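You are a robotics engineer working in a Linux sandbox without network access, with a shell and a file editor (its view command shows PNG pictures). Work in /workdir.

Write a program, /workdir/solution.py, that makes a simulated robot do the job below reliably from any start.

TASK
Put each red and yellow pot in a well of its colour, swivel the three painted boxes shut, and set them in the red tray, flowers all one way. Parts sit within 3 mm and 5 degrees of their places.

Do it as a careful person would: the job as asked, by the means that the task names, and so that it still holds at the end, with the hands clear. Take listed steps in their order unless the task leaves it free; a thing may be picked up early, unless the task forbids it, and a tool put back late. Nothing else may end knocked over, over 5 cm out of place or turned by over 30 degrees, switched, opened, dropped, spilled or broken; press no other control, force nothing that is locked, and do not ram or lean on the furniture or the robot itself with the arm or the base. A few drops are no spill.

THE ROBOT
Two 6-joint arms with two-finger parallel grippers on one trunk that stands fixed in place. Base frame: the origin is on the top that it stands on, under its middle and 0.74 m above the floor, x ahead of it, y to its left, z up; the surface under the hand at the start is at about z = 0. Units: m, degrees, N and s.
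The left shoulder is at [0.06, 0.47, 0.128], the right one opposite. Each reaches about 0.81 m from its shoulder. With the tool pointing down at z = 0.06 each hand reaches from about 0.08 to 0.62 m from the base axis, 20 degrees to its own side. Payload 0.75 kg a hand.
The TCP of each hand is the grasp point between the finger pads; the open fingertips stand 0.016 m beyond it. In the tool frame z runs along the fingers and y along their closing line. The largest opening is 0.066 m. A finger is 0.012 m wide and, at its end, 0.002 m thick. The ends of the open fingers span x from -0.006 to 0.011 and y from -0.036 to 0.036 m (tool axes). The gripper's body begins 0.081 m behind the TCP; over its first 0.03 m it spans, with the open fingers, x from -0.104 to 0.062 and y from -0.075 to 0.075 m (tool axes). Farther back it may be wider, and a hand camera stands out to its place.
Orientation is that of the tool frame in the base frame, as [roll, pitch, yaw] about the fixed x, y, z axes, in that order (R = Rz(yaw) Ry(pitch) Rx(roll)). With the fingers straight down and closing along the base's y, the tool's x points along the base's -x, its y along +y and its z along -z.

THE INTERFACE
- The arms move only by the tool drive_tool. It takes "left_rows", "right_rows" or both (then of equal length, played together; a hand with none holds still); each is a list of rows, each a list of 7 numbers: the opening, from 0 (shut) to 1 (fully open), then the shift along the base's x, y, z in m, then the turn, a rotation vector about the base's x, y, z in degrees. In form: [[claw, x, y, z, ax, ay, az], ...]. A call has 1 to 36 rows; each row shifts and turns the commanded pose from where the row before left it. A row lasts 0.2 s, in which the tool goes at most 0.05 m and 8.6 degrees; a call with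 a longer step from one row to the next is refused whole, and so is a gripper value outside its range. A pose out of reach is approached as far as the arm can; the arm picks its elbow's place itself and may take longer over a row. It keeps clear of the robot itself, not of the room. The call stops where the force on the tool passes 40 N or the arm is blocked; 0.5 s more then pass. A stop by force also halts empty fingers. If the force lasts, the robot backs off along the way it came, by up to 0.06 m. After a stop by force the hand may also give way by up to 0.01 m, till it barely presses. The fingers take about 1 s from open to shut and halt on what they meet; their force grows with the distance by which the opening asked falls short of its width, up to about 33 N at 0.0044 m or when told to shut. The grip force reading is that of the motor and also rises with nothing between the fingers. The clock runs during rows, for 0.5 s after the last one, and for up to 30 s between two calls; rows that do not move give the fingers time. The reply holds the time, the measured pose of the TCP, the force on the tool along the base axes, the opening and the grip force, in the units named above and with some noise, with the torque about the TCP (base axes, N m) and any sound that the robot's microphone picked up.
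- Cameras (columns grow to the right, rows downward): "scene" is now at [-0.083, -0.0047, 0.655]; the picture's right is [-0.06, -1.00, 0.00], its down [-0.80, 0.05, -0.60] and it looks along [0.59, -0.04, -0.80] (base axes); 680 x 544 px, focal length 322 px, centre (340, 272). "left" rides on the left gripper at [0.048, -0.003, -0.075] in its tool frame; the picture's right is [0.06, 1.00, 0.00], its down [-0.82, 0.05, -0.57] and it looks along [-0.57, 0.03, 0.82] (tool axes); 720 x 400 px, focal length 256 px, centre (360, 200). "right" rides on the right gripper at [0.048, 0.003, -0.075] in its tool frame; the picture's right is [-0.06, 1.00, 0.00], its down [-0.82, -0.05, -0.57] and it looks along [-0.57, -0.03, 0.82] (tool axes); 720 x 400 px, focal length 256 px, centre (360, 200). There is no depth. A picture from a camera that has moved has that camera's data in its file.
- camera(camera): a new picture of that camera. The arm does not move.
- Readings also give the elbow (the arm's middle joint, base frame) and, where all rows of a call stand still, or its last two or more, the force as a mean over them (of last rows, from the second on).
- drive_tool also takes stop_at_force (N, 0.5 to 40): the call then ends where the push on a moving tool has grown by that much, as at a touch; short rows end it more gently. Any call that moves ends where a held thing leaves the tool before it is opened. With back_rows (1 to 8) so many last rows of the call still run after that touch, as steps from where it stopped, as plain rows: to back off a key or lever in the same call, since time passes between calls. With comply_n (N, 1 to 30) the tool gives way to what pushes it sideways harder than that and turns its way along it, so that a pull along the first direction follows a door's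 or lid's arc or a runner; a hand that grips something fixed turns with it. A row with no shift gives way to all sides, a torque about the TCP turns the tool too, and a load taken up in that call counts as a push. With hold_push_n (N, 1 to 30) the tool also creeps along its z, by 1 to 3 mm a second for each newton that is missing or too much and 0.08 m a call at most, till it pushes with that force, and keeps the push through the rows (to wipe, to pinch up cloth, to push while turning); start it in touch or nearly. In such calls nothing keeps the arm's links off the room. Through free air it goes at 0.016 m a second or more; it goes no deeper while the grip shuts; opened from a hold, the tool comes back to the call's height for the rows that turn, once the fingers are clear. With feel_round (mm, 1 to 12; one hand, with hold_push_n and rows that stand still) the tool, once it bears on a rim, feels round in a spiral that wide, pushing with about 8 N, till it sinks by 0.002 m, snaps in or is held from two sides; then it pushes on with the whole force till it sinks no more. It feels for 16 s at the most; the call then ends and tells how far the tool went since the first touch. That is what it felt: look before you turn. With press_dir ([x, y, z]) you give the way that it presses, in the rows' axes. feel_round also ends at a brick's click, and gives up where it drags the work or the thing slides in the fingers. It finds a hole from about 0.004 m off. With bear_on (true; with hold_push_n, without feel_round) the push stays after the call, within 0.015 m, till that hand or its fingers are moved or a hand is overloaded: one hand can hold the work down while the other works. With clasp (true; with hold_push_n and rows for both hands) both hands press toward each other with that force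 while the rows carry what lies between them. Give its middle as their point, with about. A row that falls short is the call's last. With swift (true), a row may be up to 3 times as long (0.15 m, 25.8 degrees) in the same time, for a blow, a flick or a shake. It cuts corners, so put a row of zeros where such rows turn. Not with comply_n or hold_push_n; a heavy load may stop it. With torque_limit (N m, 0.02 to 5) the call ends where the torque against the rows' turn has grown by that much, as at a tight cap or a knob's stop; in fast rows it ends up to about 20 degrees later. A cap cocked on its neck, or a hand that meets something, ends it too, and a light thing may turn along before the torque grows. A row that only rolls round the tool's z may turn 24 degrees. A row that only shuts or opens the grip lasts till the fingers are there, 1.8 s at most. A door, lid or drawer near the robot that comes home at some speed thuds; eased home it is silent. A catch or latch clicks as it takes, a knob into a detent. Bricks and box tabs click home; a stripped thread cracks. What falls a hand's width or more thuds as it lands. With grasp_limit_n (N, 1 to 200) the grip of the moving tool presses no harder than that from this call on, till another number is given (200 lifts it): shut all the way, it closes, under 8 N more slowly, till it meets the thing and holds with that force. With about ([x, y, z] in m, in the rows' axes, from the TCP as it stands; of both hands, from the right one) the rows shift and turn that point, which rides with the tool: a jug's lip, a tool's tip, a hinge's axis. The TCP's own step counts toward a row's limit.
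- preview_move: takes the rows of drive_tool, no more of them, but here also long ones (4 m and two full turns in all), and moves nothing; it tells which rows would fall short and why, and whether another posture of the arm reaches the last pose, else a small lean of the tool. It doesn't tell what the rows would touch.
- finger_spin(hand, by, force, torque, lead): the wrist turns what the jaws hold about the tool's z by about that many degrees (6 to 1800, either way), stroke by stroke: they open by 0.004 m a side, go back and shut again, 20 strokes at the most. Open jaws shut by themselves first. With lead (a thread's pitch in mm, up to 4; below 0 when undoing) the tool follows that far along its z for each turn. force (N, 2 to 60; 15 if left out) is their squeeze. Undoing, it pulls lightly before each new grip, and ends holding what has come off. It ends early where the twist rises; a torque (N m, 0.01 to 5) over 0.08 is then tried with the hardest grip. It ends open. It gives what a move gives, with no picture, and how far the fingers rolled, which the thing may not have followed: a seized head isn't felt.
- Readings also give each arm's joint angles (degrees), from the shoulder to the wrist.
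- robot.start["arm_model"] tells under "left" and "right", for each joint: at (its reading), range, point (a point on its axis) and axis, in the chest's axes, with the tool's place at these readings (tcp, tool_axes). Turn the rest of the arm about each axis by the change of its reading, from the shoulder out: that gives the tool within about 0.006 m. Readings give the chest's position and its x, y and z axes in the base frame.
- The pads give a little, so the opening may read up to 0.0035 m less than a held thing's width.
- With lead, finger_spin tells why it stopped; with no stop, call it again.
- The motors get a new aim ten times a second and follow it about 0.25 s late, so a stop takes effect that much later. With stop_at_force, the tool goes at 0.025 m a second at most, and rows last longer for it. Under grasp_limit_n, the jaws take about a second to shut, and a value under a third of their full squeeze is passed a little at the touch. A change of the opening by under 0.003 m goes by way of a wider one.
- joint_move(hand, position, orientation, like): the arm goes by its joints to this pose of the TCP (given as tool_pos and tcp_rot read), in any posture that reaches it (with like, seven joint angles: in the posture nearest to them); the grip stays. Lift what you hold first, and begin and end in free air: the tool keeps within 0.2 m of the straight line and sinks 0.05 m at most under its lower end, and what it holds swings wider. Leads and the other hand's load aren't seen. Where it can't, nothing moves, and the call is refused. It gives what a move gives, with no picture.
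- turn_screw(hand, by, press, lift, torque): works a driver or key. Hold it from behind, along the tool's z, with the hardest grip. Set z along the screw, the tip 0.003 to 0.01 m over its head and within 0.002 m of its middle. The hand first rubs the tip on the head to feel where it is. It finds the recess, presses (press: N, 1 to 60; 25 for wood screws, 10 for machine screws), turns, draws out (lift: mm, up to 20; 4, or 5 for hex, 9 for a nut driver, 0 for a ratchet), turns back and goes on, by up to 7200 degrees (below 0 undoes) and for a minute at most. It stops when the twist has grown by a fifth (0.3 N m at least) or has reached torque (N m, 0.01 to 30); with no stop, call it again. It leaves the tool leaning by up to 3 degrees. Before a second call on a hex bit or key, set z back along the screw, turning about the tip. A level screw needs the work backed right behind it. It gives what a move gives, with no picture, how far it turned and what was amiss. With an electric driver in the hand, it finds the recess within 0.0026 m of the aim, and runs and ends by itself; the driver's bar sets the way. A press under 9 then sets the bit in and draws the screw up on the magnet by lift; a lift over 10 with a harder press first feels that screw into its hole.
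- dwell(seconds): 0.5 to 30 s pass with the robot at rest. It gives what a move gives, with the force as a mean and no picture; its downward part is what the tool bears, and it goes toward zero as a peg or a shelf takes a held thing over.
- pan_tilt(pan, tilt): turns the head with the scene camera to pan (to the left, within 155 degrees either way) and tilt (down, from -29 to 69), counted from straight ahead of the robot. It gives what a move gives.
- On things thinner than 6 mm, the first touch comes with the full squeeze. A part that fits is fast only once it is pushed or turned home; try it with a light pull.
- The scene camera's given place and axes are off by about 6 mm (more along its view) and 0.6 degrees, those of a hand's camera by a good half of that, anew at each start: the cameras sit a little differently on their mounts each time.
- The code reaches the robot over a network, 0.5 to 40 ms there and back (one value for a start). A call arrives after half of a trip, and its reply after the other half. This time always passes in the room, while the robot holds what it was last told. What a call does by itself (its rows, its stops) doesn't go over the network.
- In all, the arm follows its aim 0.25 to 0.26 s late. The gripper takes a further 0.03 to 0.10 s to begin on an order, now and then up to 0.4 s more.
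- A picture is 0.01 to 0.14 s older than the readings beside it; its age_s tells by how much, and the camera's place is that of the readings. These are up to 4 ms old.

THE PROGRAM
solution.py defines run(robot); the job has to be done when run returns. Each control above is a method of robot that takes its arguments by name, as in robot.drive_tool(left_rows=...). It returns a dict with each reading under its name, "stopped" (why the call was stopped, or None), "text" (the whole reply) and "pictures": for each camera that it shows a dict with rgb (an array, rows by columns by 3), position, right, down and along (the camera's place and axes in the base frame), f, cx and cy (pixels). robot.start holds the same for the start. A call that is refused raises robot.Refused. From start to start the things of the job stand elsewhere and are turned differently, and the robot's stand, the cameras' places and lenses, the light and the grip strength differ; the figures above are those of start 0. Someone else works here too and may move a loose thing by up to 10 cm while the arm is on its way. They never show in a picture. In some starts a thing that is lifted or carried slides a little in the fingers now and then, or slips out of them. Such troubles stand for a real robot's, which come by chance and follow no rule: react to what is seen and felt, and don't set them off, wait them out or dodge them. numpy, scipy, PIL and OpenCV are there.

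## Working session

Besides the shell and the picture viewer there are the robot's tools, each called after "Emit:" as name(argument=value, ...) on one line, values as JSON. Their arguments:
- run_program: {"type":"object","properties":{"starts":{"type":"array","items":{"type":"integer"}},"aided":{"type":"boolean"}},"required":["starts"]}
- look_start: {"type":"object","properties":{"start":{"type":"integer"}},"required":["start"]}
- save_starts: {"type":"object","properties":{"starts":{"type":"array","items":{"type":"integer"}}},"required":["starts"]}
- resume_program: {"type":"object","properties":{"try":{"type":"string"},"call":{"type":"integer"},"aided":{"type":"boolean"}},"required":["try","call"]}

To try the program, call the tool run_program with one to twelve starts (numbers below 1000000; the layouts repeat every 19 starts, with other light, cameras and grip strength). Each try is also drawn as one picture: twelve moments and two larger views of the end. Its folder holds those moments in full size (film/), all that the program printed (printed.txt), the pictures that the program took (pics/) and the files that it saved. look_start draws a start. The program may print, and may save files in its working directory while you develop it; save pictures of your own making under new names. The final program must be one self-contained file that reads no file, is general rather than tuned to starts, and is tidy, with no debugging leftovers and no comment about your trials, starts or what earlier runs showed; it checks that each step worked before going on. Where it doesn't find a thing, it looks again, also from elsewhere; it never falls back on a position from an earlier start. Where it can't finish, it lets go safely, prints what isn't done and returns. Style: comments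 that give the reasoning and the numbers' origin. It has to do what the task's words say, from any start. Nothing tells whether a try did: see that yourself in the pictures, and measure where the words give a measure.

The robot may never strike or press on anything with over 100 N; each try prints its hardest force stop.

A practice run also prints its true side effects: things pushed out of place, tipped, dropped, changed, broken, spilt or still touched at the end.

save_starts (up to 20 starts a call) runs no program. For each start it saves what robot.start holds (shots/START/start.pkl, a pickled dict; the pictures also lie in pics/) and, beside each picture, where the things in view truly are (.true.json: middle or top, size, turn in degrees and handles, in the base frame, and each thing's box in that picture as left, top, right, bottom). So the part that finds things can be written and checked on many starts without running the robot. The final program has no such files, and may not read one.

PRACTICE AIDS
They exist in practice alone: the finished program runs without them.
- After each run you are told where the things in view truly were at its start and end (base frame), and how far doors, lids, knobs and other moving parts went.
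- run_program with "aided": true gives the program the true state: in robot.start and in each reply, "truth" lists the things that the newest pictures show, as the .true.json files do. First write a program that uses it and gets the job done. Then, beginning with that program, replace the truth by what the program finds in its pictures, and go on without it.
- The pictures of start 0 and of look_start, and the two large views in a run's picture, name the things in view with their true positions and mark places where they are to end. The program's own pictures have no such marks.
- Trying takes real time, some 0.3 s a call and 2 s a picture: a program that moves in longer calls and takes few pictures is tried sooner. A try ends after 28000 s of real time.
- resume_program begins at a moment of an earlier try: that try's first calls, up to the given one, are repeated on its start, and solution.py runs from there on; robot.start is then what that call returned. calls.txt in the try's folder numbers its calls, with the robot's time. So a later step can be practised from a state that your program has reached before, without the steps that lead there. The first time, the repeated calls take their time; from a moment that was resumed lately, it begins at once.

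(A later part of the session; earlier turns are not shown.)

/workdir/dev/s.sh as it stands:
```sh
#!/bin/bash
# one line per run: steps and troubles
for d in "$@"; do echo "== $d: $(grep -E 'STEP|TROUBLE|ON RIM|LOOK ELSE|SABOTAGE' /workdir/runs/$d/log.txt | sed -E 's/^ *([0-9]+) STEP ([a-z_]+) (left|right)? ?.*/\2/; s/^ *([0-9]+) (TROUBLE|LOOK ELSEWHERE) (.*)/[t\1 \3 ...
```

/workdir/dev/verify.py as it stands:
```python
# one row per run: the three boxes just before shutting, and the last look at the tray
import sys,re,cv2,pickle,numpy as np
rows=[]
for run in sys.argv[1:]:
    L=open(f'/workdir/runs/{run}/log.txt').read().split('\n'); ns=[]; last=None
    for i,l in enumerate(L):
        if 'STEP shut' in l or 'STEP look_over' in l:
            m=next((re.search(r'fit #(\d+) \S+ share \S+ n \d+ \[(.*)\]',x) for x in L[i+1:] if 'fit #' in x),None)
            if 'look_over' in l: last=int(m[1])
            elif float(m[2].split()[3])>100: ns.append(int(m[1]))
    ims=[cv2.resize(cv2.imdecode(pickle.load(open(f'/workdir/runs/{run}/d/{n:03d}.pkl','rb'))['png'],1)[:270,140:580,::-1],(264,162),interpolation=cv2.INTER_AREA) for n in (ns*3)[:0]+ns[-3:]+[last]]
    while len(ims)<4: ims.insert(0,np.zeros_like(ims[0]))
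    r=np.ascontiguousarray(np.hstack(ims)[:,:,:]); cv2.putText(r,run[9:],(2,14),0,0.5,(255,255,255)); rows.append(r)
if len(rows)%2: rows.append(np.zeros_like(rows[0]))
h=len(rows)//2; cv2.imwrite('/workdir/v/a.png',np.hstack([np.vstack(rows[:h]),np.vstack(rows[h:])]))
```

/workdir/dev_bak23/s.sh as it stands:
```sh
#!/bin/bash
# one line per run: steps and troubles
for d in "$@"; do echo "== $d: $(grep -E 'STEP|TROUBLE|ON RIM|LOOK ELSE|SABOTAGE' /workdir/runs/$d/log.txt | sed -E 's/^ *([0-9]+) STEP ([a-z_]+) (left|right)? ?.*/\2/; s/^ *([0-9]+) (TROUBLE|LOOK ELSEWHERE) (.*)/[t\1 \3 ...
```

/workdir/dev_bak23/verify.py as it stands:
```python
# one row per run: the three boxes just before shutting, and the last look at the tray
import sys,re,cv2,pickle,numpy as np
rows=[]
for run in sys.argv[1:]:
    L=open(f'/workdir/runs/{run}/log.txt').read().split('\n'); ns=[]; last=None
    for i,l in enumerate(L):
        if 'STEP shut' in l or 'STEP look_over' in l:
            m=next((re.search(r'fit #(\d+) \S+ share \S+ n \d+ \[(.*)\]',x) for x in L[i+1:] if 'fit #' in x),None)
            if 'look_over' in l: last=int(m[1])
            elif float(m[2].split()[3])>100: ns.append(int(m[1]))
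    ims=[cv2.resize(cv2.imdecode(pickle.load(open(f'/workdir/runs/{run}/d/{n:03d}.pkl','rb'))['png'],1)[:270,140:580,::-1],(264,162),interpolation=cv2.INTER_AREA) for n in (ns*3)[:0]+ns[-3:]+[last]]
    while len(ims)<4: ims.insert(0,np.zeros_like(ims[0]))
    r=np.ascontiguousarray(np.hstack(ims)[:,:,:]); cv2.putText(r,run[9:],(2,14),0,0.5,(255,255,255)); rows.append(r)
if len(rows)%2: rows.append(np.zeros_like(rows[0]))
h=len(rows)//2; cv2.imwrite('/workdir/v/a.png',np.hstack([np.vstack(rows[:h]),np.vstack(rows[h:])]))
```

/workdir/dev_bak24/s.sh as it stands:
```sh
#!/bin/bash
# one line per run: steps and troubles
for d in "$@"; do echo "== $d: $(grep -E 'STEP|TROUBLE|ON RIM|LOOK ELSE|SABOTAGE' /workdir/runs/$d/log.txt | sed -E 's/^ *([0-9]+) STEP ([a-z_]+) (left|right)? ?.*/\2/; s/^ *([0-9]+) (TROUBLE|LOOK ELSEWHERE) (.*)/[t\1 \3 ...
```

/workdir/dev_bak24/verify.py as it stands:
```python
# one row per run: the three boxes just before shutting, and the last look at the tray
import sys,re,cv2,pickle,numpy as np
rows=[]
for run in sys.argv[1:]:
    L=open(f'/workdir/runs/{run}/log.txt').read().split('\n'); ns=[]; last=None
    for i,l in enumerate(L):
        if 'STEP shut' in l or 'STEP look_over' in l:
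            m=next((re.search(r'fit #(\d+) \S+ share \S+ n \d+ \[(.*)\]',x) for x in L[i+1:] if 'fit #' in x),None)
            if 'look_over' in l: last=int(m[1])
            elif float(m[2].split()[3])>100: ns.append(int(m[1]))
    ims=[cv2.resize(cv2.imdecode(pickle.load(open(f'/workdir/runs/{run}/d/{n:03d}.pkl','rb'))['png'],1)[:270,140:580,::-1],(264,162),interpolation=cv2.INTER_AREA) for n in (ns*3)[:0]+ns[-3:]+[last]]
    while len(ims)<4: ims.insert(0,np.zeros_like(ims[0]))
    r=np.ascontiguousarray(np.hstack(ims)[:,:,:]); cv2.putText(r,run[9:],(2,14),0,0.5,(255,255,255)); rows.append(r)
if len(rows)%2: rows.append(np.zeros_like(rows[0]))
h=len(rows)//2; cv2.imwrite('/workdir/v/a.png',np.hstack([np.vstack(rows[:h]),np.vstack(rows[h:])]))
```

Emit:
run_program(starts=[2000,2001,2002,2003,2004,2005,2006,2007,2008,2009,2010,2011])

```text
start 2000: the program ran to its end; ended at 551 s after 308 calls; force stops 0; side effects: none; picture: runs/027_start2000/film.png
truly, at the start (base frame, m): red gift tray middle [0.25, 0.123, 0.008], turned -164.0 degrees; painted pine box middle [0.236, 0.307, 0.013], turned 10.0 degrees; yellow pot middle [0.275, -0.005, 0.009], turned 83.0 degrees; red pot middle [0.114, -0.184, 0.009], turned 52.0 degrees; painted pine box middle [0.43, 0.116, 0.013], turned 78.0 degrees; yellow pot middle [0.498, -0.356, 0.009], turned 94.0 degrees; red pot middle [0.242, -0.255, 0.009], turned 176.0 degrees; painted pine box middle [0.351, -0.137, 0.013], turned -127.0 degrees; yellow pot middle [0.264, -0.122, 0.009], turned -94.0 degrees; red pot middle [0.382, -0.258, 0.009], turned 65.0 degrees; painted swivel lid middle [0.409, 0.03, 0.03], turned to 130.0 degrees (shut 0.0, open 135.0); painted swivel lid middle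 [0.406, -0.068, 0.03], turned to 130.0 degrees (shut 0.0, open 135.0); gift set leaflet middle [0.606, 0.049, 0.133], turned -87.0 degrees; painted swivel lid middle [0.149, 0.294, 0.03], turned to 130.0 degrees (shut 0.0, open 135.0); brass top nut middle [0.298, -0.43, 0.023], turned -90.0 degrees; green bead middle [0.293, -0.505, 0.028], turned -90.0 degrees
truly, at the end (base frame, m): red gift tray middle [0.247, 0.132, 0.008], turned -159.0 degrees; painted pine box middle [0.247, 0.131, 0.017], turned -68.0 degrees; painted pine box middle [0.184, 0.107, 0.017], turned -69.0 degrees; painted pine box middle [0.31, 0.157, 0.017], turned -69.0 degrees; green bead middle [0.293, -0.505, 0.028], turned -90.0 degrees; brass top nut middle [0.298, -0.43, 0.023], turned -90.0 degrees; red bead middle [0.293, -0.585, 0.02], turned -90.0 degrees; short lamp arm middle [0.388, -0.515, 0.012], turned -88.0 degrees; long lamp arm middle [0.463, -0.525, 0.012], turned -88.0 degrees; marble lamp base middle [0.338, -0.75, 0.084], turned -90.0 degrees; painted swivel lid middle [0.31, 0.157, 0.034], turned to 0.0 degrees (shut 0.0, open 135.0); painted swivel lid middle [0.247, 0.131, 0.034], turned to 0.0 degrees (shut 0.0, open 135.0); painted swivel lid middle [0.184, 0.107, 0.034], turned to 0.0 degrees (shut 0.0, open 135.0)
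truly, parts that move: painted swivel lid turns from 0 (shut) to 135 (open) degrees: 130 at the start, 130 to 130 on the way, 130 at the end; painted swivel lid turns from 0 (shut) to 135 (open) degrees: 130 at the start, 130 to 130 on the way, 130 at the end; painted swivel lid turns from 0 (shut) to 135 (open) degrees: 130 at the start, 130 to 130 on the way, 130 at the end; painted swivel lid turns from 0 (shut) to 135 (open) degrees: 130 at the start, 130 to 130.5 on the way, 130 at the end; painted swivel lid turns from 0 (shut) to 135 (open) degrees: 130.5 at the start, 130.5 to 130.5 on the way, 130.5 at the end; painted swivel lid turns from 0 (shut) to 135 (open) degrees: 130.1 at the start, 130.1 to 130.1 on the way, 130.1 at the end; painted swivel lid turns from 0 (shut) to 135 (open) degrees: 130.1 at the start, 130.1 to 130.1 on the way, 130.1 at the end; painted swivel lid turns from 0 (shut) to 135 (open) degrees: 130 at the start, 130 to 130 on the way, 130 at the end
Setback: the yellow pot is not where it was
Done.

start 2001: the program ran to its end; ended at 533 s after 283 calls; force stops 0; side effects: none; picture: runs/027_start2001/film.png
truly, at the start (base frame, m): red gift tray middle [0.327, 0.006, 0.008], turned -89.0 degrees; painted pine box middle [0.131, 0.297, 0.013], turned 92.0 degrees; yellow pot middle [0.431, -0.054, 0.009], turned -70.0 degrees; red pot middle [0.141, -0.128, 0.009], turned 153.0 degrees; painted pine box middle [0.296, 0.204, 0.013], turned -122.0 degrees; yellow pot middle [0.536, -0.241, 0.009], turned -6.0 degrees; red pot middle [0.089, -0.199, 0.009], turned -83.0 degrees; painted pine box middle [0.147, -0.02, 0.013], turned -123.0 degrees; yellow pot middle [0.394, -0.155, 0.009], turned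 -148.0 degrees; red pot middle [0.283, -0.158, 0.009], turned 9.0 degrees; painted swivel lid middle [0.198, 0.052, 0.03], turned to 130.0 degrees (shut 0.0, open 135.0); painted swivel lid middle [0.344, 0.278, 0.03], turned to 130.0 degrees (shut 0.0, open 135.0); gift set leaflet middle [0.585, 0.02, 0.133], turned -90.0 degrees; painted swivel lid middle [0.131, 0.208, 0.03], turned to 130.0 degrees (shut 0.0, open 135.0); brass top nut middle [0.248, -0.43, 0.023], turned -90.0 degrees; green bead middle [0.243, -0.505, 0.028], turned -90.0 degrees
truly, at the end (base frame, m): red gift tray middle [0.326, 0.005, 0.008], turned -88.0 degrees; painted pine box middle [0.326, 0.004, 0.017], turned -178.0 degrees; painted pine box middle [0.324, 0.072, 0.017], turned -177.0 degrees; painted pine box middle [0.328, -0.063, 0.017], turned -178.0 degrees; green bead middle [0.243, -0.505, 0.028], turned -90.0 degrees; brass top nut middle [0.248, -0.43, 0.023], turned -90.0 degrees; red bead middle [0.243, -0.585, 0.02], turned -90.0 degrees; short lamp arm middle [0.338, -0.515, 0.012], turned -88.0 degrees; long lamp arm middle [0.413, -0.525, 0.012], turned -88.0 degrees; marble lamp base middle [0.288, -0.75, 0.084], turned -90.0 degrees
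truly, parts that move: painted swivel lid turns from 0 (shut) to 135 (open) degrees: 130 at the start, 130 to 130 on the way, 130 at the end; painted swivel lid turns from 0 (shut) to 135 (open) degrees: 130 at the start, 130 to 130 on the way, 130 at the end; painted swivel lid turns from 0 (shut) to 135 (open) degrees: 130 at the start, 130 to 130 on the way, 130 at the end; painted swivel lid turns from 0 (shut) to 135 (open) degrees: 130 at the start, 1.6 to 130 on the way, 1.6 at the end; painted swivel lid turns from 0 (shut) to 135 (open) degrees: 129.9 at the start, 129.9 to 129.9 on the way, 129.9 at the end; painted swivel lid turns from 0 (shut) to 135 (open) degrees: 1.6 at the start, 0.4 to 1.6 on the way, 0.4 at the end; painted swivel lid turns from 0 (shut) to 135 (open) degrees: -0 at the start, -0 to 0.1 on the way, 0.1 at the end; painted swivel lid turns from 0 (shut) to 135 (open) degrees: 129.9 at the start, 129.9 to 129.9 on the way, 129.9 at the end
Done.

start 2002: the program ran to its end; ended at 485 s after 257 calls; force stops 0; side effects: none; picture: runs/027_start2002/film.png
truly, at the start (base frame, m): red gift tray middle [0.289, 0.088, 0.008], turned -102.0 degrees; painted pine box middle [0.207, 0.325, 0.013], turned -119.0 degrees; yellow pot middle [0.479, 0.002, 0.009], turned 127.0 degrees; red pot middle [0.3, -0.144, 0.009], turned -145.0 degrees; painted pine box middle [0.44, 0.306, 0.013], turned 108.0 degrees; yellow pot middle [0.542, -0.232, 0.009], turned 77.0 degrees; red pot middle [0.147, -0.295, 0.009], turned -145.0 degrees; painted pine box middle [0.408, -0.19, 0.013], turned -57.0 degrees; yellow pot middle [0.074, -0.075, 0.009], turned -54.0 degrees; red pot middle [0.124, -0.197, 0.009],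 turned 171.0 degrees; painted swivel lid middle [0.362, -0.114, 0.03], turned to 130.0 degrees (shut 0.0, open 135.0); painted swivel lid middle [0.465, 0.222, 0.03], turned to 130.0 degrees (shut 0.0, open 135.0); brass top nut middle [0.298, -0.38, 0.023], turned -90.0 degrees; gift set leaflet middle [0.635, 0.07, 0.133], turned -90.0 degrees; painted swivel lid middle [0.253, 0.4, 0.03], turned to 130.0 degrees (shut 0.0, open 135.0); green bead middle [0.293, -0.455, 0.028], turned -90.0 degrees
truly, at the end (base frame, m): red gift tray middle [0.289, 0.087, 0.008], turned -102.0 degrees; painted pine box middle [0.304, 0.153, 0.017], turned 168.0 degrees; painted pine box middle [0.289, 0.087, 0.017], turned 168.0 degrees; painted pine box middle [0.274, 0.02, 0.017], turned 167.0 degrees; green bead middle [0.293, -0.455, 0.028], turned -90.0 degrees; red bead middle [0.293, -0.535, 0.02], turned -90.0 degrees; brass top nut middle [0.298, -0.38, 0.023], turned -90.0 degrees; short lamp arm middle [0.388, -0.465, 0.012], turned -88.0 degrees; long lamp arm middle [0.463, -0.475, 0.012], turned -88.0 degrees; marble lamp base middle [0.338, -0.7, 0.084], turned -90.0 degrees; painted swivel lid middle [0.304, 0.153, 0.034], turned to 0.0 degrees (shut 0.0, open 135.0)
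truly, parts that move: painted swivel lid turns from 0 (shut) to 135 (open) degrees: 130 at the start, 130 to 130 on the way, 130 at the end; painted swivel lid turns from 0 (shut) to 135 (open) degrees: 130 at the start, 130 to 130 on the way, 130 at the end; painted swivel lid turns from 0 (shut) to 135 (open) degrees: 130 at the start, 130 to 130 on the way, 130 at the end; painted swivel lid turns from 0 (shut) to 135 (open) degrees: 130 at the start, 0 to 130.1 on the way, 0 at the end; painted swivel lid turns from 0 (shut) to 135 (open) degrees: 130 at the start, 130 to 130 on the way, 130 at the end; painted swivel lid turns from 0 (shut) to 135 (open) degrees: 130 at the start, 130 to 130 on the way, 130 at the end; painted swivel lid turns from 0 (shut) to 135 (open) degrees: 130 at the start, 130 to 130 on the way, 130 at the end; painted swivel lid turns from 0 (shut) to 135 (open) degrees: 130.1 at the start, 130.1 to 130.1 on the way, 130.1 at the end
Done.

start 2003: the program ran to its end; ended at 701 s after 381 calls; force stops 0; side effects: none; picture: runs/027_start2003/film.png
truly, at the start (base frame, m): red gift tray middle [0.384, 0.144, 0.008], turned -72.0 degrees; painted pine box middle [0.207, 0.298, 0.013], turned -175.0 degrees; yellow pot middle [0.09, -0.082, 0.009], turned -177.0 degrees; red pot middle [0.252, 0.121, 0.009], turned -95.0 degrees; painted pine box middle [0.344, 0.434, 0.013], turned -29.0 degrees; yellow pot middle [0.15, 0.09, 0.009], turned 16.0 degrees; red pot middle [0.189, -0.079, 0.009], turned 153.0 degrees; painted pine box middle [0.288, -0.094, 0.013], turned -24.0 degrees; yellow pot middle [0.364, -0.236, 0.009], turned -65.0 degrees; red pot middle [0.226, -0.277, 0.009], turned -176.0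 degrees; painted swivel lid middle [0.209, -0.055, 0.03], turned to 130.0 degrees (shut 0.0, open 135.0); painted swivel lid middle [0.295, 0.304, 0.03], turned to 130.0 degrees (shut 0.0, open 135.0); brass top nut middle [0.298, -0.33, 0.023], turned -90.0 degrees; painted swivel lid middle [0.268, 0.479, 0.03], turned to 130.0 degrees (shut 0.0, open 135.0); green bead middle [0.293, -0.405, 0.028], turned -90.0 degrees; gift set leaflet middle [0.635, 0.12, 0.133], turned -90.0 degrees
truly, at the end (base frame, m): red gift tray middle [0.383, 0.143, 0.008], turned -72.0 degrees; painted pine box middle [0.383, 0.143, 0.017], turned -162.0 degrees; painted pine box middle [0.363, 0.207, 0.017], turned -163.0 degrees; painted pine box middle [0.404, 0.078, 0.017], turned -162.0 degrees; red bead middle [0.293, -0.485, 0.02], turned -90.0 degrees; green bead middle [0.293, -0.405, 0.028], turned -90.0 degrees; brass top nut middle [0.298, -0.33, 0.023], turned -90.0 degrees; short lamp arm middle [0.388, -0.415, 0.012], turned -88.0 degrees; marble lamp base middle [0.338, -0.65, 0.084], turned -90.0 degrees; long lamp arm middle [0.463, -0.425, 0.012], turned -88.0 degrees; painted swivel lid middle [0.363, 0.207, 0.034], turned to 0.0 degrees (shut 0.0, open 135.0); painted swivel lid middle [0.383, 0.143, 0.034], turned to 0.0 degrees (shut 0.0, open 135.0); lamp tree leaflet middle [0.635, -0.65, 0.133], turned -90.0 degrees
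truly, parts that move: painted swivel lid turns from 0 (shut) to 135 (open) degrees: 130 at the start, 130 to 130 on the way, 130 at the end; painted swivel lid turns from 0 (shut) to 135 (open) degrees: 130 at the start, 130 to 130 on the way, 130 at the end; painted swivel lid turns from 0 (shut) to 135 (open) degrees: 130 at the start, 130 to 130 on the way, 130 at the end; painted swivel lid turns from 0 (shut) to 135 (open) degrees: 130 at the start, 130 to 130 on the way, 130 at the end; painted swivel lid turns from 0 (shut) to 135 (open) degrees: 130 at the start, 130 to 130 on the way, 130 at the end; painted swivel lid turns from 0 (shut) to 135 (open) degrees: 130 at the start, 130 to 130 on the way, 130 at the end; painted swivel lid turns from 0 (shut) to 135 (open) degrees: 130 at the start, 130 to 130 on the way, 130 at the end; painted swivel lid turns from 0 (shut) to 135 (open) degrees: 130 at the start, 130 to 130 on the way, 130 at the end
Setback: the box does not enter its pocket
while setting down: the box came down on something
while setting down: the box came down on something
while setting down: the box came down on something
while setting down: the box came down on something
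Done.

start 2004: the program ran to its end; ended at 568 s after 304 calls; force stops 0; side effects: none; picture: runs/027_start2004/film.png
truly, at the start (base frame, m): red gift tray middle [0.342, 0.094, 0.008], turned -74.0 degrees; painted pine box middle [0.323, 0.367, 0.013], turned 14.0 degrees; yellow pot middle [0.205, 0.097, 0.009], turned 23.0 degrees; red pot middle [0.275, -0.158, 0.009], turned -78.0 degrees; painted pine box middle [0.136, 0.226, 0.013], turned 148.0 degrees; yellow pot middle [0.233, -0.078, 0.009], turned -17.0 degrees; red pot middle [0.363, -0.125, 0.009], turned 148.0 degrees; painted pine box middle [0.489, -0.042, 0.013], turned 75.0 degrees; yellow pot middle [0.443, -0.142, 0.009], turned 129.0 degrees; red pot middle [0.061, -0.133, 0.009], turned -160.0 degrees; painted swivel lid middle [0.463, -0.126, 0.03], turned to 130.0 degrees (shut 0.0, open 135.0); painted swivel lid middle [0.209, 0.177, 0.03], turned to 130.0 degrees (shut 0.0, open 135.0); gift set leaflet middle [0.635, 0.17, 0.133], turned -90.0 degrees; brass top nut middle [0.298, -0.28, 0.023], turned -90.0 degrees; painted swivel lid middle [0.237, 0.348, 0.03], turned to 130.0 degrees (shut 0.0, open 135.0); green bead middle [0.293, -0.355, 0.028], turned -90.0 degrees
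truly, at the end (base frame, m): red gift tray middle [0.34, 0.096, 0.008], turned -75.0 degrees; painted pine box middle [0.34, 0.095, 0.017], turned 15.0 degrees; painted pine box middle [0.323, 0.161, 0.017], turned 15.0 degrees; painted pine box middle [0.358, 0.031, 0.017], turned 15.0 degrees; red bead middle [0.293, -0.435, 0.02], turned -90.0 degrees; green bead middle [0.293, -0.355, 0.028], turned -90.0 degrees; marble lamp base middle [0.338, -0.6, 0.084], turned -90.0 degrees; short lamp arm middle [0.388, -0.365, 0.012], turned -88.0 degrees; brass top nut middle [0.298, -0.28, 0.023], turned -90.0 degrees; long lamp arm middle [0.463, -0.375, 0.012], turned -88.0 degrees; painted swivel lid middle [0.323, 0.161, 0.034], turned to 0.0 degrees (shut 0.0, open 135.0); lamp tree leaflet middle [0.635, -0.6, 0.133], turned -90.0 degrees; painted swivel lid middle [0.34, 0.095, 0.034], turned to 0.0 degrees (shut 0.0, open 135.0)
truly, parts that move: painted swivel lid turns from 0 (shut) to 135 (open) degrees: 130 at the start, 130 to 130 on the way, 130 at the end; painted swivel lid turns from 0 (shut) to 135 (open) degrees: 130 at the start, 130 to 130 on the way, 130 at the end; painted swivel lid turns from 0 (shut) to 135 (open) degrees: 130 at the start, 129.9 to 130 on the way, 129.9 at the end; painted swivel lid turns from 0 (shut) to 135 (open) degrees: 130 at the start, 129.9 to 130 on the way, 129.9 at the end; painted swivel lid turns from 0 (shut) to 135 (open) degrees: 130 at the start, 130 to 130 on the way, 130 at the end; painted swivel lid turns from 0 (shut) to 135 (open) degrees: 129.9 at the start, 129.9 to 129.9 on the way, 129.9 at the end; painted swivel lid turns from 0 (shut) to 135 (open) degrees: 129.9 at the start, 129.9 to 129.9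 on the way, 129.9 at the end; painted swivel lid turns from 0 (shut) to 135 (open) degrees: 129.9 at the start, 129.9 to 129.9 on the way, 129.9 at the end
Setback: the box has been turned
Done.

start 2005: the program ran to its end; ended at 542 s after 291 calls; force stops 0; side effects: none; picture: runs/027_start2005/film.png
truly, at the start (base frame, m): red gift tray middle [0.191, 0.051, 0.008], turned -34.0 degrees; painted pine box middle [0.213, 0.252, 0.013], turned -61.0 degrees; yellow pot middle [0.323, -0.157, 0.009], turned 157.0 degrees; red pot middle [0.389, 0.12, 0.009], turned -174.0 degrees; painted pine box middle [0.35, 0.246, 0.013], turned 76.0 degrees; yellow pot middle [0.227, -0.226, 0.009], turned 13.0 degrees; red pot middle [0.425, 0.013, 0.009], turned -86.0 degrees; painted pine box middle [0.455, -0.301, 0.013], turned 166.0 degrees; yellow pot middle [0.036, -0.144, 0.009], turned -86.0 degrees; red pot middle [0.213, -0.375, 0.009], turned 129.0 degrees; painted swivel lid middle [0.326, 0.16, 0.03], turned to 130.0 degrees (shut 0.0, open 135.0); gift set leaflet middle [0.579, 0.048, 0.133], turned -92.0 degrees; painted swivel lid middle [0.173, 0.331, 0.03], turned to 130.0 degrees (shut 0.0, open 135.0); painted swivel lid middle [0.54, -0.326, 0.03], turned to 130.0 degrees (shut 0.0, open 135.0); brass top nut middle [0.248, -0.43, 0.023], turned -90.0 degrees; green bead middle [0.243, -0.505, 0.028], turned -90.0 degrees
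truly, at the end (base frame, m): red gift tray middle [0.192, 0.05, 0.008], turned -34.0 degrees; painted pine box middle [0.193, 0.049, 0.017], turned -124.0 degrees; painted pine box middle [0.137, 0.087, 0.017], turned -124.0 degrees; painted pine box middle [0.249, 0.013, 0.017], turned -124.0 degrees; green bead middle [0.243, -0.505, 0.028], turned -90.0 degrees; brass top nut middle [0.248, -0.43, 0.023], turned -90.0 degrees; red bead middle [0.243, -0.585, 0.02], turned -90.0 degrees; short lamp arm middle [0.338, -0.515, 0.012], turned -88.0 degrees; long lamp arm middle [0.413, -0.525, 0.012], turned -88.0 degrees; marble lamp base middle [0.288, -0.75, 0.084], turned -90.0 degrees
truly, parts that move: painted swivel lid turns from 0 (shut) to 135 (open) degrees: 130 at the start, 130 to 130 on the way, 130 at the end; painted swivel lid turns from 0 (shut) to 135 (open) degrees: 130 at the start, 130 to 130 on the way, 130 at the end; painted swivel lid turns from 0 (shut) to 135 (open) degrees: 130 at the start, 130 to 130 on the way, 130 at the end; painted swivel lid turns from 0 (shut) to 135 (open) degrees: 130 at the start, -0 to 130 on the way, -0 at the end; painted swivel lid turns from 0 (shut) to 135 (open) degrees: -0 at the start, -0 to -0 on the way, 0 at the end; painted swivel lid turns from 0 (shut) to 135 (open) degrees: 130 at the start, 130 to 130 on the way, 130 at the end; painted swivel lid turns from 0 (shut) to 135 (open) degrees: 130 at the start, 130 to 130 on the way, 130 at the end; painted swivel lid turns from 0 (shut) to 135 (open) degrees: 130 at the start, 130 to 130 on the way, 130 at the end
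Setback: the red pot is not where it was
Setback: the left arm was stopped: out of reach
Done.

start 2006: the program ran to its end; ended at 511 s after 286 calls; force stops 0; side effects: none; picture: runs/027_start2006/film.png
truly, at the start (base frame, m): red gift tray middle [0.361, 0.064, 0.008], turned 148.0 degrees; painted pine box middle [0.172, 0.227, 0.013], turned -76.0 degrees; yellow pot middle [0.225, -0.359, 0.009], turned 55.0 degrees; red pot middle [0.107, 0.028, 0.009], turned 24.0 degrees; painted pine box middle [0.461, 0.342, 0.013], turned 136.0 degrees; yellow pot middle [0.142, 0.084, 0.009], turned 0.0 degrees; red pot middle [0.253, -0.213, 0.009], turned -49.0 degrees; painted pine box middle [0.435, -0.278, 0.013], turned 82.0 degrees; yellow pot middle [0.356, -0.099, 0.009], turned 158.0 degrees; red pot middle [0.449, -0.149, 0.009], turned 1.0 degrees; painted swivel lid middle [0.419, -0.365, 0.03], turned to 130.0 degrees (shut 0.0, open 135.0); painted swivel lid middle [0.523, 0.279, 0.03], turned to 130.0 degrees (shut 0.0, open 135.0); brass top nut middle [0.298, -0.43, 0.023], turned -90.0 degrees; gift set leaflet middle [0.619, -0.007, 0.133], turned -89.0 degrees; painted swivel lid middle [0.153, 0.313, 0.03], turned to 130.0 degrees (shut 0.0, open 135.0); green bead middle [0.293, -0.505, 0.028], turned -90.0 degrees
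truly, at the end (base frame, m): red gift tray middle [0.361, 0.064, 0.008], turned 148.0 degrees; painted pine box middle [0.303, 0.1, 0.017], turned 57.0 degrees; painted pine box middle [0.361, 0.065, 0.017], turned 58.0 degrees; painted pine box middle [0.418, 0.029, 0.017], turned 58.0 degrees; green bead middle [0.293, -0.505, 0.028], turned -90.0 degrees; brass top nut middle [0.298, -0.43, 0.023], turned -90.0 degrees; red bead middle [0.293, -0.585, 0.02], turned -90.0 degrees; short lamp arm middle [0.388, -0.515, 0.012], turned -88.0 degrees; long lamp arm middle [0.463, -0.525, 0.012], turned -88.0 degrees; marble lamp base middle [0.338, -0.75, 0.084], turned -90.0 degrees; painted swivel lid middle [0.303, 0.1, 0.034], turned to 0.0 degrees (shut 0.0, open 135.0)
truly, parts that move: painted swivel lid turns from 0 (shut) to 135 (open) degrees: 130 at the start, 130 to 130 on the way, 130 at the end; painted swivel lid turns from 0 (shut) to 135 (open) degrees: 130 at the start, 130 to 130 on the way, 130 at the end; painted swivel lid turns from 0 (shut) to 135 (open) degrees: 130 at the start, 130 to 130 on the way, 130 at the end; painted swivel lid turns from 0 (shut) to 135 (open) degrees: 130 at the start, 0 to 130 on the way, 0 at the end; painted swivel lid turns from 0 (shut) to 135 (open) degrees: -0 at the start, -0 to -0 on the way, -0 at the end; painted swivel lid turns from 0 (shut) to 135 (open) degrees: -0 at the start, -0 to -0 on the way, -0 at the end; painted swivel lid turns from 0 (shut) to 135 (open) degrees: 130 at the start, 130 to 130 on the way, 130 at the end; painted swivel lid turns from 0 (shut) to 135 (open) degrees: 130 at the start, 130 to 130 on the way, 130 at the end
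Done.

start 2007: the program ran to its end; ended at 678 s after 285 calls; force stops 0; side effects: none; picture: runs/027_start2007/film.png
truly, at the start (base frame, m): red gift tray middle [0.329, 0.022, 0.008], turned -85.0 degrees; painted pine box middle [0.153, 0.19, 0.013], turned 11.0 degrees; yellow pot middle [0.454, -0.135, 0.009], turned 40.0 degrees; red pot middle [0.159, 0.1, 0.009], turned 129.0 degrees; painted pine box middle [0.378, 0.265, 0.013], turned 139.0 degrees; yellow pot middle [0.451, -0.043, 0.009], turned 152.0 degrees; red pot middle [0.189, -0.125, 0.009], turned -168.0 degrees; painted pine box middle [0.618, -0.23, 0.013], turned 139.0 degrees; yellow pot middle [0.445, -0.292, 0.009], turned 18.0 degrees; red pot middle [0.169, -0.338, 0.009], turned -34.0 degrees; painted swivel lid middle [0.443, 0.206, 0.03], turned to 130.0 degrees (shut 0.0, open 135.0); brass top nut middle [0.298, -0.38, 0.023], turned -90.0 degrees; gift set leaflet middle [0.615, 0.143, 0.133], turned -95.0 degrees; green bead middle [0.293, -0.455, 0.028], turned -90.0 degrees; painted swivel lid middle [0.066, 0.176, 0.03], turned to 130.0 degrees (shut 0.0, open 135.0); short lamp arm middle [0.388, -0.465, 0.012], turned -88.0 degrees
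truly, at the end (base frame, m): red gift tray middle [0.329, 0.022, 0.008], turned -85.0 degrees; painted pine box middle [0.322, 0.09, 0.017], turned -174.0 degrees; painted pine box middle [0.33, 0.022, 0.017], turned -174.0 degrees; painted pine box middle [0.336, -0.046, 0.017], turned -174.0 degrees; green bead middle [0.293, -0.455, 0.028], turned -90.0 degrees; red bead middle [0.293, -0.535, 0.02], turned -90.0 degrees; brass top nut middle [0.298, -0.38, 0.023], turned -90.0 degrees; short lamp arm middle [0.388, -0.465, 0.012], turned -88.0 degrees; long lamp arm middle [0.463, -0.475, 0.012], turned -88.0 degrees; marble lamp base middle [0.338, -0.7, 0.084], turned -90.0 degrees; painted swivel lid middle [0.322, 0.09, 0.034], turned to 0.0 degrees (shut 0.0, open 135.0)
truly, parts that move: painted swivel lid turns from 0 (shut) to 135 (open) degrees: 130 at the start, 130 to 130 on the way, 130 at the end; painted swivel lid turns from 0 (shut) to 135 (open) degrees: 130 at the start, 130 to 130 on the way, 130 at the end; painted swivel lid turns from 0 (shut) to 135 (open) degrees: 130 at the start, 130 to 130 on the way, 130 at the end; painted swivel lid turns from 0 (shut) to 135 (open) degrees: 130 at the start, -0 to 130 on the way, 0 at the end; painted swivel lid turns from 0 (shut) to 135 (open) degrees: 130 at the start, 130 to 130 on the way, 130 at the end; painted swivel lid turns from 0 (shut) to 135 (open) degrees: 130 at the start, 130 to 130 on the way, 130 at the end; painted swivel lid turns from 0 (shut) to 135 (open) degrees: 130 at the start, 130 to 130 on the way, 130 at the end; painted swivel lid turns from 0 (shut) to 135 (open) degrees: 129.6 at the start, 129.6 to 129.6 on the way, 129.6 at the end
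Done.

start 2008: the program ran to its end; ended at 532 s after 291 calls; force stops 0; side effects: none; picture: runs/027_start2008/film.png
truly, at the start (base frame, m): red gift tray middle [0.367, 0.008, 0.008], turned -134.0 degrees; painted pine box middle [0.351, 0.274, 0.013], turned -165.0 degrees; yellow pot middle [0.199, -0.073, 0.009], turned 82.0 degrees; red pot middle [0.198, 0.033, 0.009], turned -113.0 degrees; painted pine box middle [0.172, 0.246, 0.013], turned -52.0 degrees; yellow pot middle [0.242, -0.243, 0.009], turned 36.0 degrees; red pot middle [0.217, -0.172, 0.009], turned 27.0 degrees; painted pine box middle [0.432, -0.226, 0.013], turned 56.0 degrees; yellow pot middle [0.317, -0.317, 0.009], turned 0.0 degrees; red pot middle [0.097, -0.258, 0.009], turned -59.0 degrees; short lamp arm middle [0.388, -0.515, 0.012], turned -88.0 degrees; green bead middle [0.293, -0.505, 0.028], turned -90.0 degrees; long lamp arm middle [0.463, -0.525, 0.012], turned -88.0 degrees; brass top nut middle [0.298, -0.43, 0.023], turned -90.0 degrees; red bead middle [0.293, -0.585, 0.02], turned -90.0 degrees; painted swivel lid middle [0.38, -0.297, 0.03], turned to 130.0 degrees (shut 0.0, open 135.0)
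truly, at the end (base frame, m): red gift tray middle [0.368, 0.009, 0.008], turned -134.0 degrees; painted pine box middle [0.416, 0.058, 0.017], turned -44.0 degrees; painted pine box middle [0.366, 0.009, 0.017], turned -44.0 degrees; painted pine box middle [0.32, -0.039, 0.017], turned -44.0 degrees; green bead middle [0.293, -0.505, 0.028], turned -90.0 degrees; brass top nut middle [0.298, -0.43, 0.023], turned -90.0 degrees; red bead middle [0.293, -0.585, 0.02], turned -90.0 degrees; short lamp arm middle [0.388, -0.515, 0.012], turned -88.0 degrees; long lamp arm middle [0.463, -0.525, 0.012], turned -88.0 degrees; marble lamp base middle [0.338, -0.75, 0.084], turned -90.0 degrees
truly, parts that move: painted swivel lid turns from 0 (shut) to 135 (open) degrees: 130 at the start, -0 to 130 on the way, -0 at the end; painted swivel lid turns from 0 (shut) to 135 (open) degrees: 130 at the start, 130 to 130 on the way, 130 at the end; painted swivel lid turns from 0 (shut) to 135 (open) degrees: 130 at the start, 130 to 130 on the way, 130 at the end; painted swivel lid turns from 0 (shut) to 135 (open) degrees: 130 at the start, 130 to 130 on the way, 130 at the end; painted swivel lid turns from 0 (shut) to 135 (open) degrees: 130 at the start, 130 to 130 on the way, 130 at the end; painted swivel lid turns from 0 (shut) to 135 (open) degrees: 130 at the start, 130 to 130 on the way, 130 at the end; painted swivel lid turns from 0 (shut) to 135 (open) degrees: 130 at the start, 130 to 130 on the way, 130 at the end; painted swivel lid turns from 0 (shut) to 135 (open) degrees: -0 at the start, -0 to -0 on the way, -0 at the end
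Setback: the yellow pot is not where it was
Done.

start 2009: the program ran to its end; ended at 531 s after 289 calls; force stops 0; side effects: none; picture: runs/027_start2009/film.png
truly, at the start (base frame, m): red gift tray middle [0.354, 0.074, 0.008], turned -178.0 degrees; painted pine box middle [0.313, 0.4, 0.013], turned -145.0 degrees; yellow pot middle [0.349, -0.242, 0.009], turned -94.0 degrees; red pot middle [0.473, -0.196, 0.009], turned -129.0 degrees; painted pine box middle [0.289, 0.284, 0.013], turned 161.0 degrees; yellow pot middle [0.185, 0.181, 0.009], turned 143.0 degrees; red pot middle [0.149, -0.03, 0.009], turned -31.0 degrees; painted pine box middle [0.174, -0.139, 0.013], turned 71.0 degrees; yellow pot middle [0.176, 0.064, 0.009], turned 42.0 degrees; red pot middle [0.184, -0.273, 0.009], turned -57.0 degrees; painted swivel lid middle [0.372, 0.252, 0.03], turned to 130.0 degrees (shut 0.0, open 135.0); painted swivel lid middle [0.143, -0.222, 0.03], turned to 130.0 degrees (shut 0.0, open 135.0); painted swivel lid middle [0.387, 0.448, 0.03], turned to 130.0 degrees (shut 0.0, open 135.0); gift set leaflet middle [0.628, 0.071, 0.133], turned -90.0 degrees; brass top nut middle [0.298, -0.38, 0.023], turned -90.0 degrees; green bead middle [0.293, -0.455, 0.028], turned -90.0 degrees
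truly, at the end (base frame, m): red gift tray middle [0.353, 0.074, 0.008], turned -177.0 degrees; painted pine box middle [0.285, 0.069, 0.017], turned 93.0 degrees; painted pine box middle [0.354, 0.073, 0.017], turned 93.0 degrees; painted pine box middle [0.421, 0.077, 0.017], turned 93.0 degrees; green bead middle [0.293, -0.455, 0.028], turned -90.0 degrees; red bead middle [0.293, -0.535, 0.02], turned -90.0 degrees; brass top nut middle [0.298, -0.38, 0.023], turned -90.0 degrees; short lamp arm middle [0.388, -0.465, 0.012], turned -88.0 degrees; long lamp arm middle [0.463, -0.475, 0.012], turned -88.0 degrees; marble lamp base middle [0.338, -0.7, 0.084], turned -90.0 degrees
truly, parts that move: painted swivel lid turns from 0 (shut) to 135 (open) degrees: 130 at the start, 130 to 130 on the way, 130 at the end; painted swivel lid turns from 0 (shut) to 135 (open) degrees: 130 at the start, 130 to 130 on the way, 130 at the end; painted swivel lid turns from 0 (shut) to 135 (open) degrees: 130 at the start, 130 to 130 on the way, 130 at the end; painted swivel lid turns from 0 (shut) to 135 (open) degrees: 130 at the start, -0 to 130.2 on the way, -0 at the end; painted swivel lid turns from 0 (shut) to 135 (open) degrees: 130.2 at the start, 130.2 to 130.2 on the way, 130.2 at the end; painted swivel lid turns from 0 (shut) to 135 (open) degrees: 130.2 at the start, 130.2 to 130.2 on the way, 130.2 at the end; painted swivel lid turns from 0 (shut) to 135 (open) degrees: 130 at the start, 130 to 130 on the way, 130 at the end; painted swivel lid turns from 0 (shut) to 135 (open) degrees: -0 at the start, -0 to -0 on the way, -0 at the end
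Setback: the yellow pot is not where it was
Done.

start 2010: the program ran to its end; ended at 515 s after 273 calls; force stops 0; side effects: none; picture: runs/027_start2010/film.png
truly, at the start (base frame, m): red gift tray middle [0.329, 0.08, 0.008], turned 176.0 degrees; painted pine box middle [0.102, 0.276, 0.013], turned -18.0 degrees; yellow pot middle [0.08, 0.161, 0.009], turned -154.0 degrees; red pot middle [0.322, 0.199, 0.009], turned 99.0 degrees; painted pine box middle [0.259, 0.318, 0.013], turned -109.0 degrees; yellow pot middle [0.29, -0.086, 0.009], turned 101.0 degrees; red pot middle [0.204, -0.09, 0.009], turned -54.0 degrees; painted pine box middle [0.332, -0.177, 0.013], turned 98.0 degrees; yellow pot middle [0.244, -0.186, 0.009], turned -124.0 degrees; red pot middle [0.072, -0.063, 0.009], turned -149.0 degrees; long lamp arm middle [0.413, -0.425, 0.012], turned -88.0 degrees; short lamp arm middle [0.338, -0.415, 0.012], turned -88.0 degrees; painted swivel lid middle [0.29, 0.401, 0.03], turned to 130.0 degrees (shut 0.0, open 135.0); gift set leaflet middle [0.559, 0.187, 0.133], turned -91.0 degrees; red bead middle [0.243, -0.485, 0.02], turned -90.0 degrees; green bead middle [0.243, -0.405, 0.028], turned -90.0 degrees
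truly, at the end (base frame, m): red gift tray middle [0.329, 0.079, 0.008], turned 176.0 degrees; painted pine box middle [0.328, 0.081, 0.017], turned -94.0 degrees; painted pine box middle [0.396, 0.075, 0.017], turned -94.0 degrees; painted pine box middle [0.261, 0.085, 0.017], turned -94.0 degrees; green bead middle [0.243, -0.405, 0.028], turned -90.0 degrees; red bead middle [0.243, -0.485, 0.02], turned -90.0 degrees; short lamp arm middle [0.338, -0.415, 0.012], turned -88.0 degrees; brass top nut middle [0.248, -0.33, 0.023], turned -90.0 degrees; long lamp arm middle [0.413, -0.425, 0.012], turned -88.0 degrees; marble lamp base middle [0.288, -0.65, 0.084], turned -90.0 degrees; lamp tree leaflet middle [0.585, -0.65, 0.133], turned -90.0 degrees
truly, parts that move: painted swivel lid turns from 0 (shut) to 135 (open) degrees: 130 at the start, -0 to 130 on the way, -0 at the end; painted swivel lid turns from 0 (shut) to 135 (open) degrees: 130 at the start, 130 to 130 on the way, 130 at the end; painted swivel lid turns from 0 (shut) to 135 (open) degrees: 130 at the start, 130 to 130 on the way, 130 at the end; painted swivel lid turns from 0 (shut) to 135 (open) degrees: 130 at the start, 130 to 130 on the way, 130 at the end; painted swivel lid turns from 0 (shut) to 135 (open) degrees: 130 at the start, 130 to 130 on the way, 130 at the end; painted swivel lid turns from 0 (shut) to 135 (open) degrees: 129.9 at the start, 129.9 to 129.9 on the way, 129.9 at the end; painted swivel lid turns from 0 (shut) to 135 (open) degrees: 4 at the start, 4 to 4 on the way, 4 at the end; painted swivel lid turns from 0 (shut) to 135 (open) degrees: -0 at the start, -0 to -0 on the way, -0 at the end
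Done.

start 2011: the program ran to its end; ended at 508 s after 281 calls; force stops 0; side effects: none; picture: runs/027_start2011/film.png
truly, at the start (base frame, m): red gift tray middle [0.346, 0.064, 0.008], turned -92.0 degrees; painted pine box middle [0.258, 0.306, 0.013], turned -13.0 degrees; yellow pot middle [0.468, -0.111, 0.009], turned 109.0 degrees; red pot middle [0.24, 0.031, 0.009], turned -93.0 degrees; painted pine box middle [0.434, 0.29, 0.013], turned -161.0 degrees; yellow pot middle [0.141, 0.084, 0.009], turned -47.0 degrees; red pot middle [0.265, -0.286, 0.009], turned 155.0 degrees; painted pine box middle [0.374, -0.155, 0.013], turned 116.0 degrees; yellow pot middle [0.215, -0.032, 0.009], turned 15.0 degrees; red pot middle [0.277, -0.104, 0.009], turned -169.0 degrees; painted swivel lid middle [0.411, -0.236, 0.03], turned to 130.0 degrees (shut 0.0, open 135.0); gift set leaflet middle [0.622, 0.026, 0.133], turned -87.0 degrees; painted swivel lid middle [0.173, 0.328, 0.03], turned to 130.0 degrees (shut 0.0, open 135.0); painted swivel lid middle [0.518, 0.317, 0.03], turned to 130.0 degrees (shut 0.0, open 135.0); brass top nut middle [0.298, -0.43, 0.023], turned -90.0 degrees; green bead middle [0.293, -0.505, 0.028], turned -90.0 degrees
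truly, at the end (base frame, m): red gift tray middle [0.345, 0.064, 0.008], turned -91.0 degrees; painted pine box middle [0.348, 0.131, 0.017], turned 179.0 degrees; painted pine box middle [0.345, 0.063, 0.017], turned 179.0 degrees; painted pine box middle [0.342, -0.005, 0.017], turned 179.0 degrees; green bead middle [0.293, -0.505, 0.028], turned -90.0 degrees; brass top nut middle [0.298, -0.43, 0.023], turned -90.0 degrees; red bead middle [0.293, -0.585, 0.02], turned -90.0 degrees; short lamp arm middle [0.388, -0.515, 0.012], turned -88.0 degrees; long lamp arm middle [0.463, -0.525, 0.012], turned -88.0 degrees; marble lamp base middle [0.338, -0.75, 0.084], turned -90.0 degrees; painted swivel lid middle [0.348, 0.131, 0.034], turned to 0.0 degrees (shut 0.0, open 135.0)
truly, parts that move: painted swivel lid turns from 0 (shut) to 135 (open) degrees: 130 at the start, 130 to 130 on the way, 130 at the end; painted swivel lid turns from 0 (shut) to 135 (open) degrees: 130 at the start, 130 to 130.1 on the way, 130.1 at the end; painted swivel lid turns from 0 (shut) to 135 (open) degrees: 130 at the start, 130 to 130 on the way, 130 at the end; painted swivel lid turns from 0 (shut) to 135 (open) degrees: 130 at the start, 0 to 130.1 on the way, 0 at the end; painted swivel lid turns from 0 (shut) to 135 (open) degrees: 130 at the start, 130 to 130 on the way, 130 at the end; painted swivel lid turns from 0 (shut) to 135 (open) degrees: 130 at the start, 130 to 130 on the way, 130 at the end; painted swivel lid turns from 0 (shut) to 135 (open) degrees: -0 at the start, -0 to -0 on the way, -0 at the end; painted swivel lid turns from 0 (shut) to 135 (open) degrees: 130.1 at the start, 130.1 to 130.1 on the way, 130.1 at the end
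Done.
```

```bash
cd /workdir/runs; ../dev/s.sh 027* | cut -c1-700; python3 ../dev/verify.py 027*; grep -h corners 027*/log.txt | sed -E 's/.*\[(.*)\]/\1/' | python3 -c "
import sys,numpy as np
v=np.array([max(map(float,l.split())) for l in sys.stdin]); print(np.sort(v))"
```

```text
== 027_start2000: calibrate calibrate fill fill [t76 the yellow pot is not where it was ] fill fill fill fill carry_aside fill shut shut carry_aside shut seat look_over seat look_over carry_aside seat look_over 
== 027_start2001: calibrate calibrate fill fill fill fill fill carry_aside fill shut shut carry_aside shut seat look_over seat look_over seat look_over 
== 027_start2002: calibrate calibrate fill fill fill fill fill fill shut shut shut seat look_over seat look_over seat look_over 
== 027_start2003: calibrate calibrate hunt carry_aside fill fill fill fill fill fill shut shut shut seat RIM389 look_over seat look_over carry_aside seat RIM526 RIM540 RIM552 RIM566 RIM578 RIM590 [t592 the box does not enter its pocket ] look_over seat RIM669 look_over 
== 027_start2004: calibrate calibrate [t30 the box has been turned ] calibrate hunt carry_aside fill fill fill fill fill fill shut shut shut seat RIM417 look_over seat look_over seat RIM526 RIM539 look_over 
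== 027_start2005: calibrate calibrate fill [t42 the red pot is not where it was ] fill fill fill fill fill fill shut carry_aside shut carry_aside shut [t336 the left arm was stopped: out of reach ] shut seat look_over seat look_over seat RIM508 look_over 
== 027_start2006: calibrate calibrate fill fill fill fill fill carry_aside fill shut shut carry_aside shut seat look_over seat look_over seat look_over 
== 027_start2007: calibrate calibrate fill fill fill fill fill fill shut shut carry_aside shut seat look_over seat look_over seat RIM648 look_over 
== 027_start2008: calibrate calibrate fill fill [t75 the yellow pot is not where it was ] fill fill fill fill carry_aside fill shut shut carry_aside shut seat look_over seat look_over seat RIM499 look_over 
== 027_start2009: calibrate calibrate fill fill fill fill [t144 the yellow pot is not where it was ] fill fill carry_aside fill shut shut shut seat look_over seat look_over carry_aside seat look_over 
== 027_start2010: calibrate calibrate fill fill fill fill fill fill shut shut carry_aside shut seat look_over seat look_over seat look_over 
== 027_start2011: calibrate calibrate fill fill fill fill fill fill shut carry_aside shut carry_aside shut seat look_over seat look_over seat look_over 
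[ 0.2  0.2  0.4  0.5  0.6  0.7  0.7  0.7  0.7  0.7  0.9  1.   1.1  1.2
  1.2  1.2  1.3  1.4  1.4  1.6  1.7  1.8  1.8  1.9  2.   2.   2.1  2.2
  2.7  2.7  2.8  2.9  3.   3.6  4.9  5.4 11.3 11.4 11.8 12.  12.3 12.9
 13.  13.5 13.9 16.6 16.6 16.8 19.7 20. ]
```

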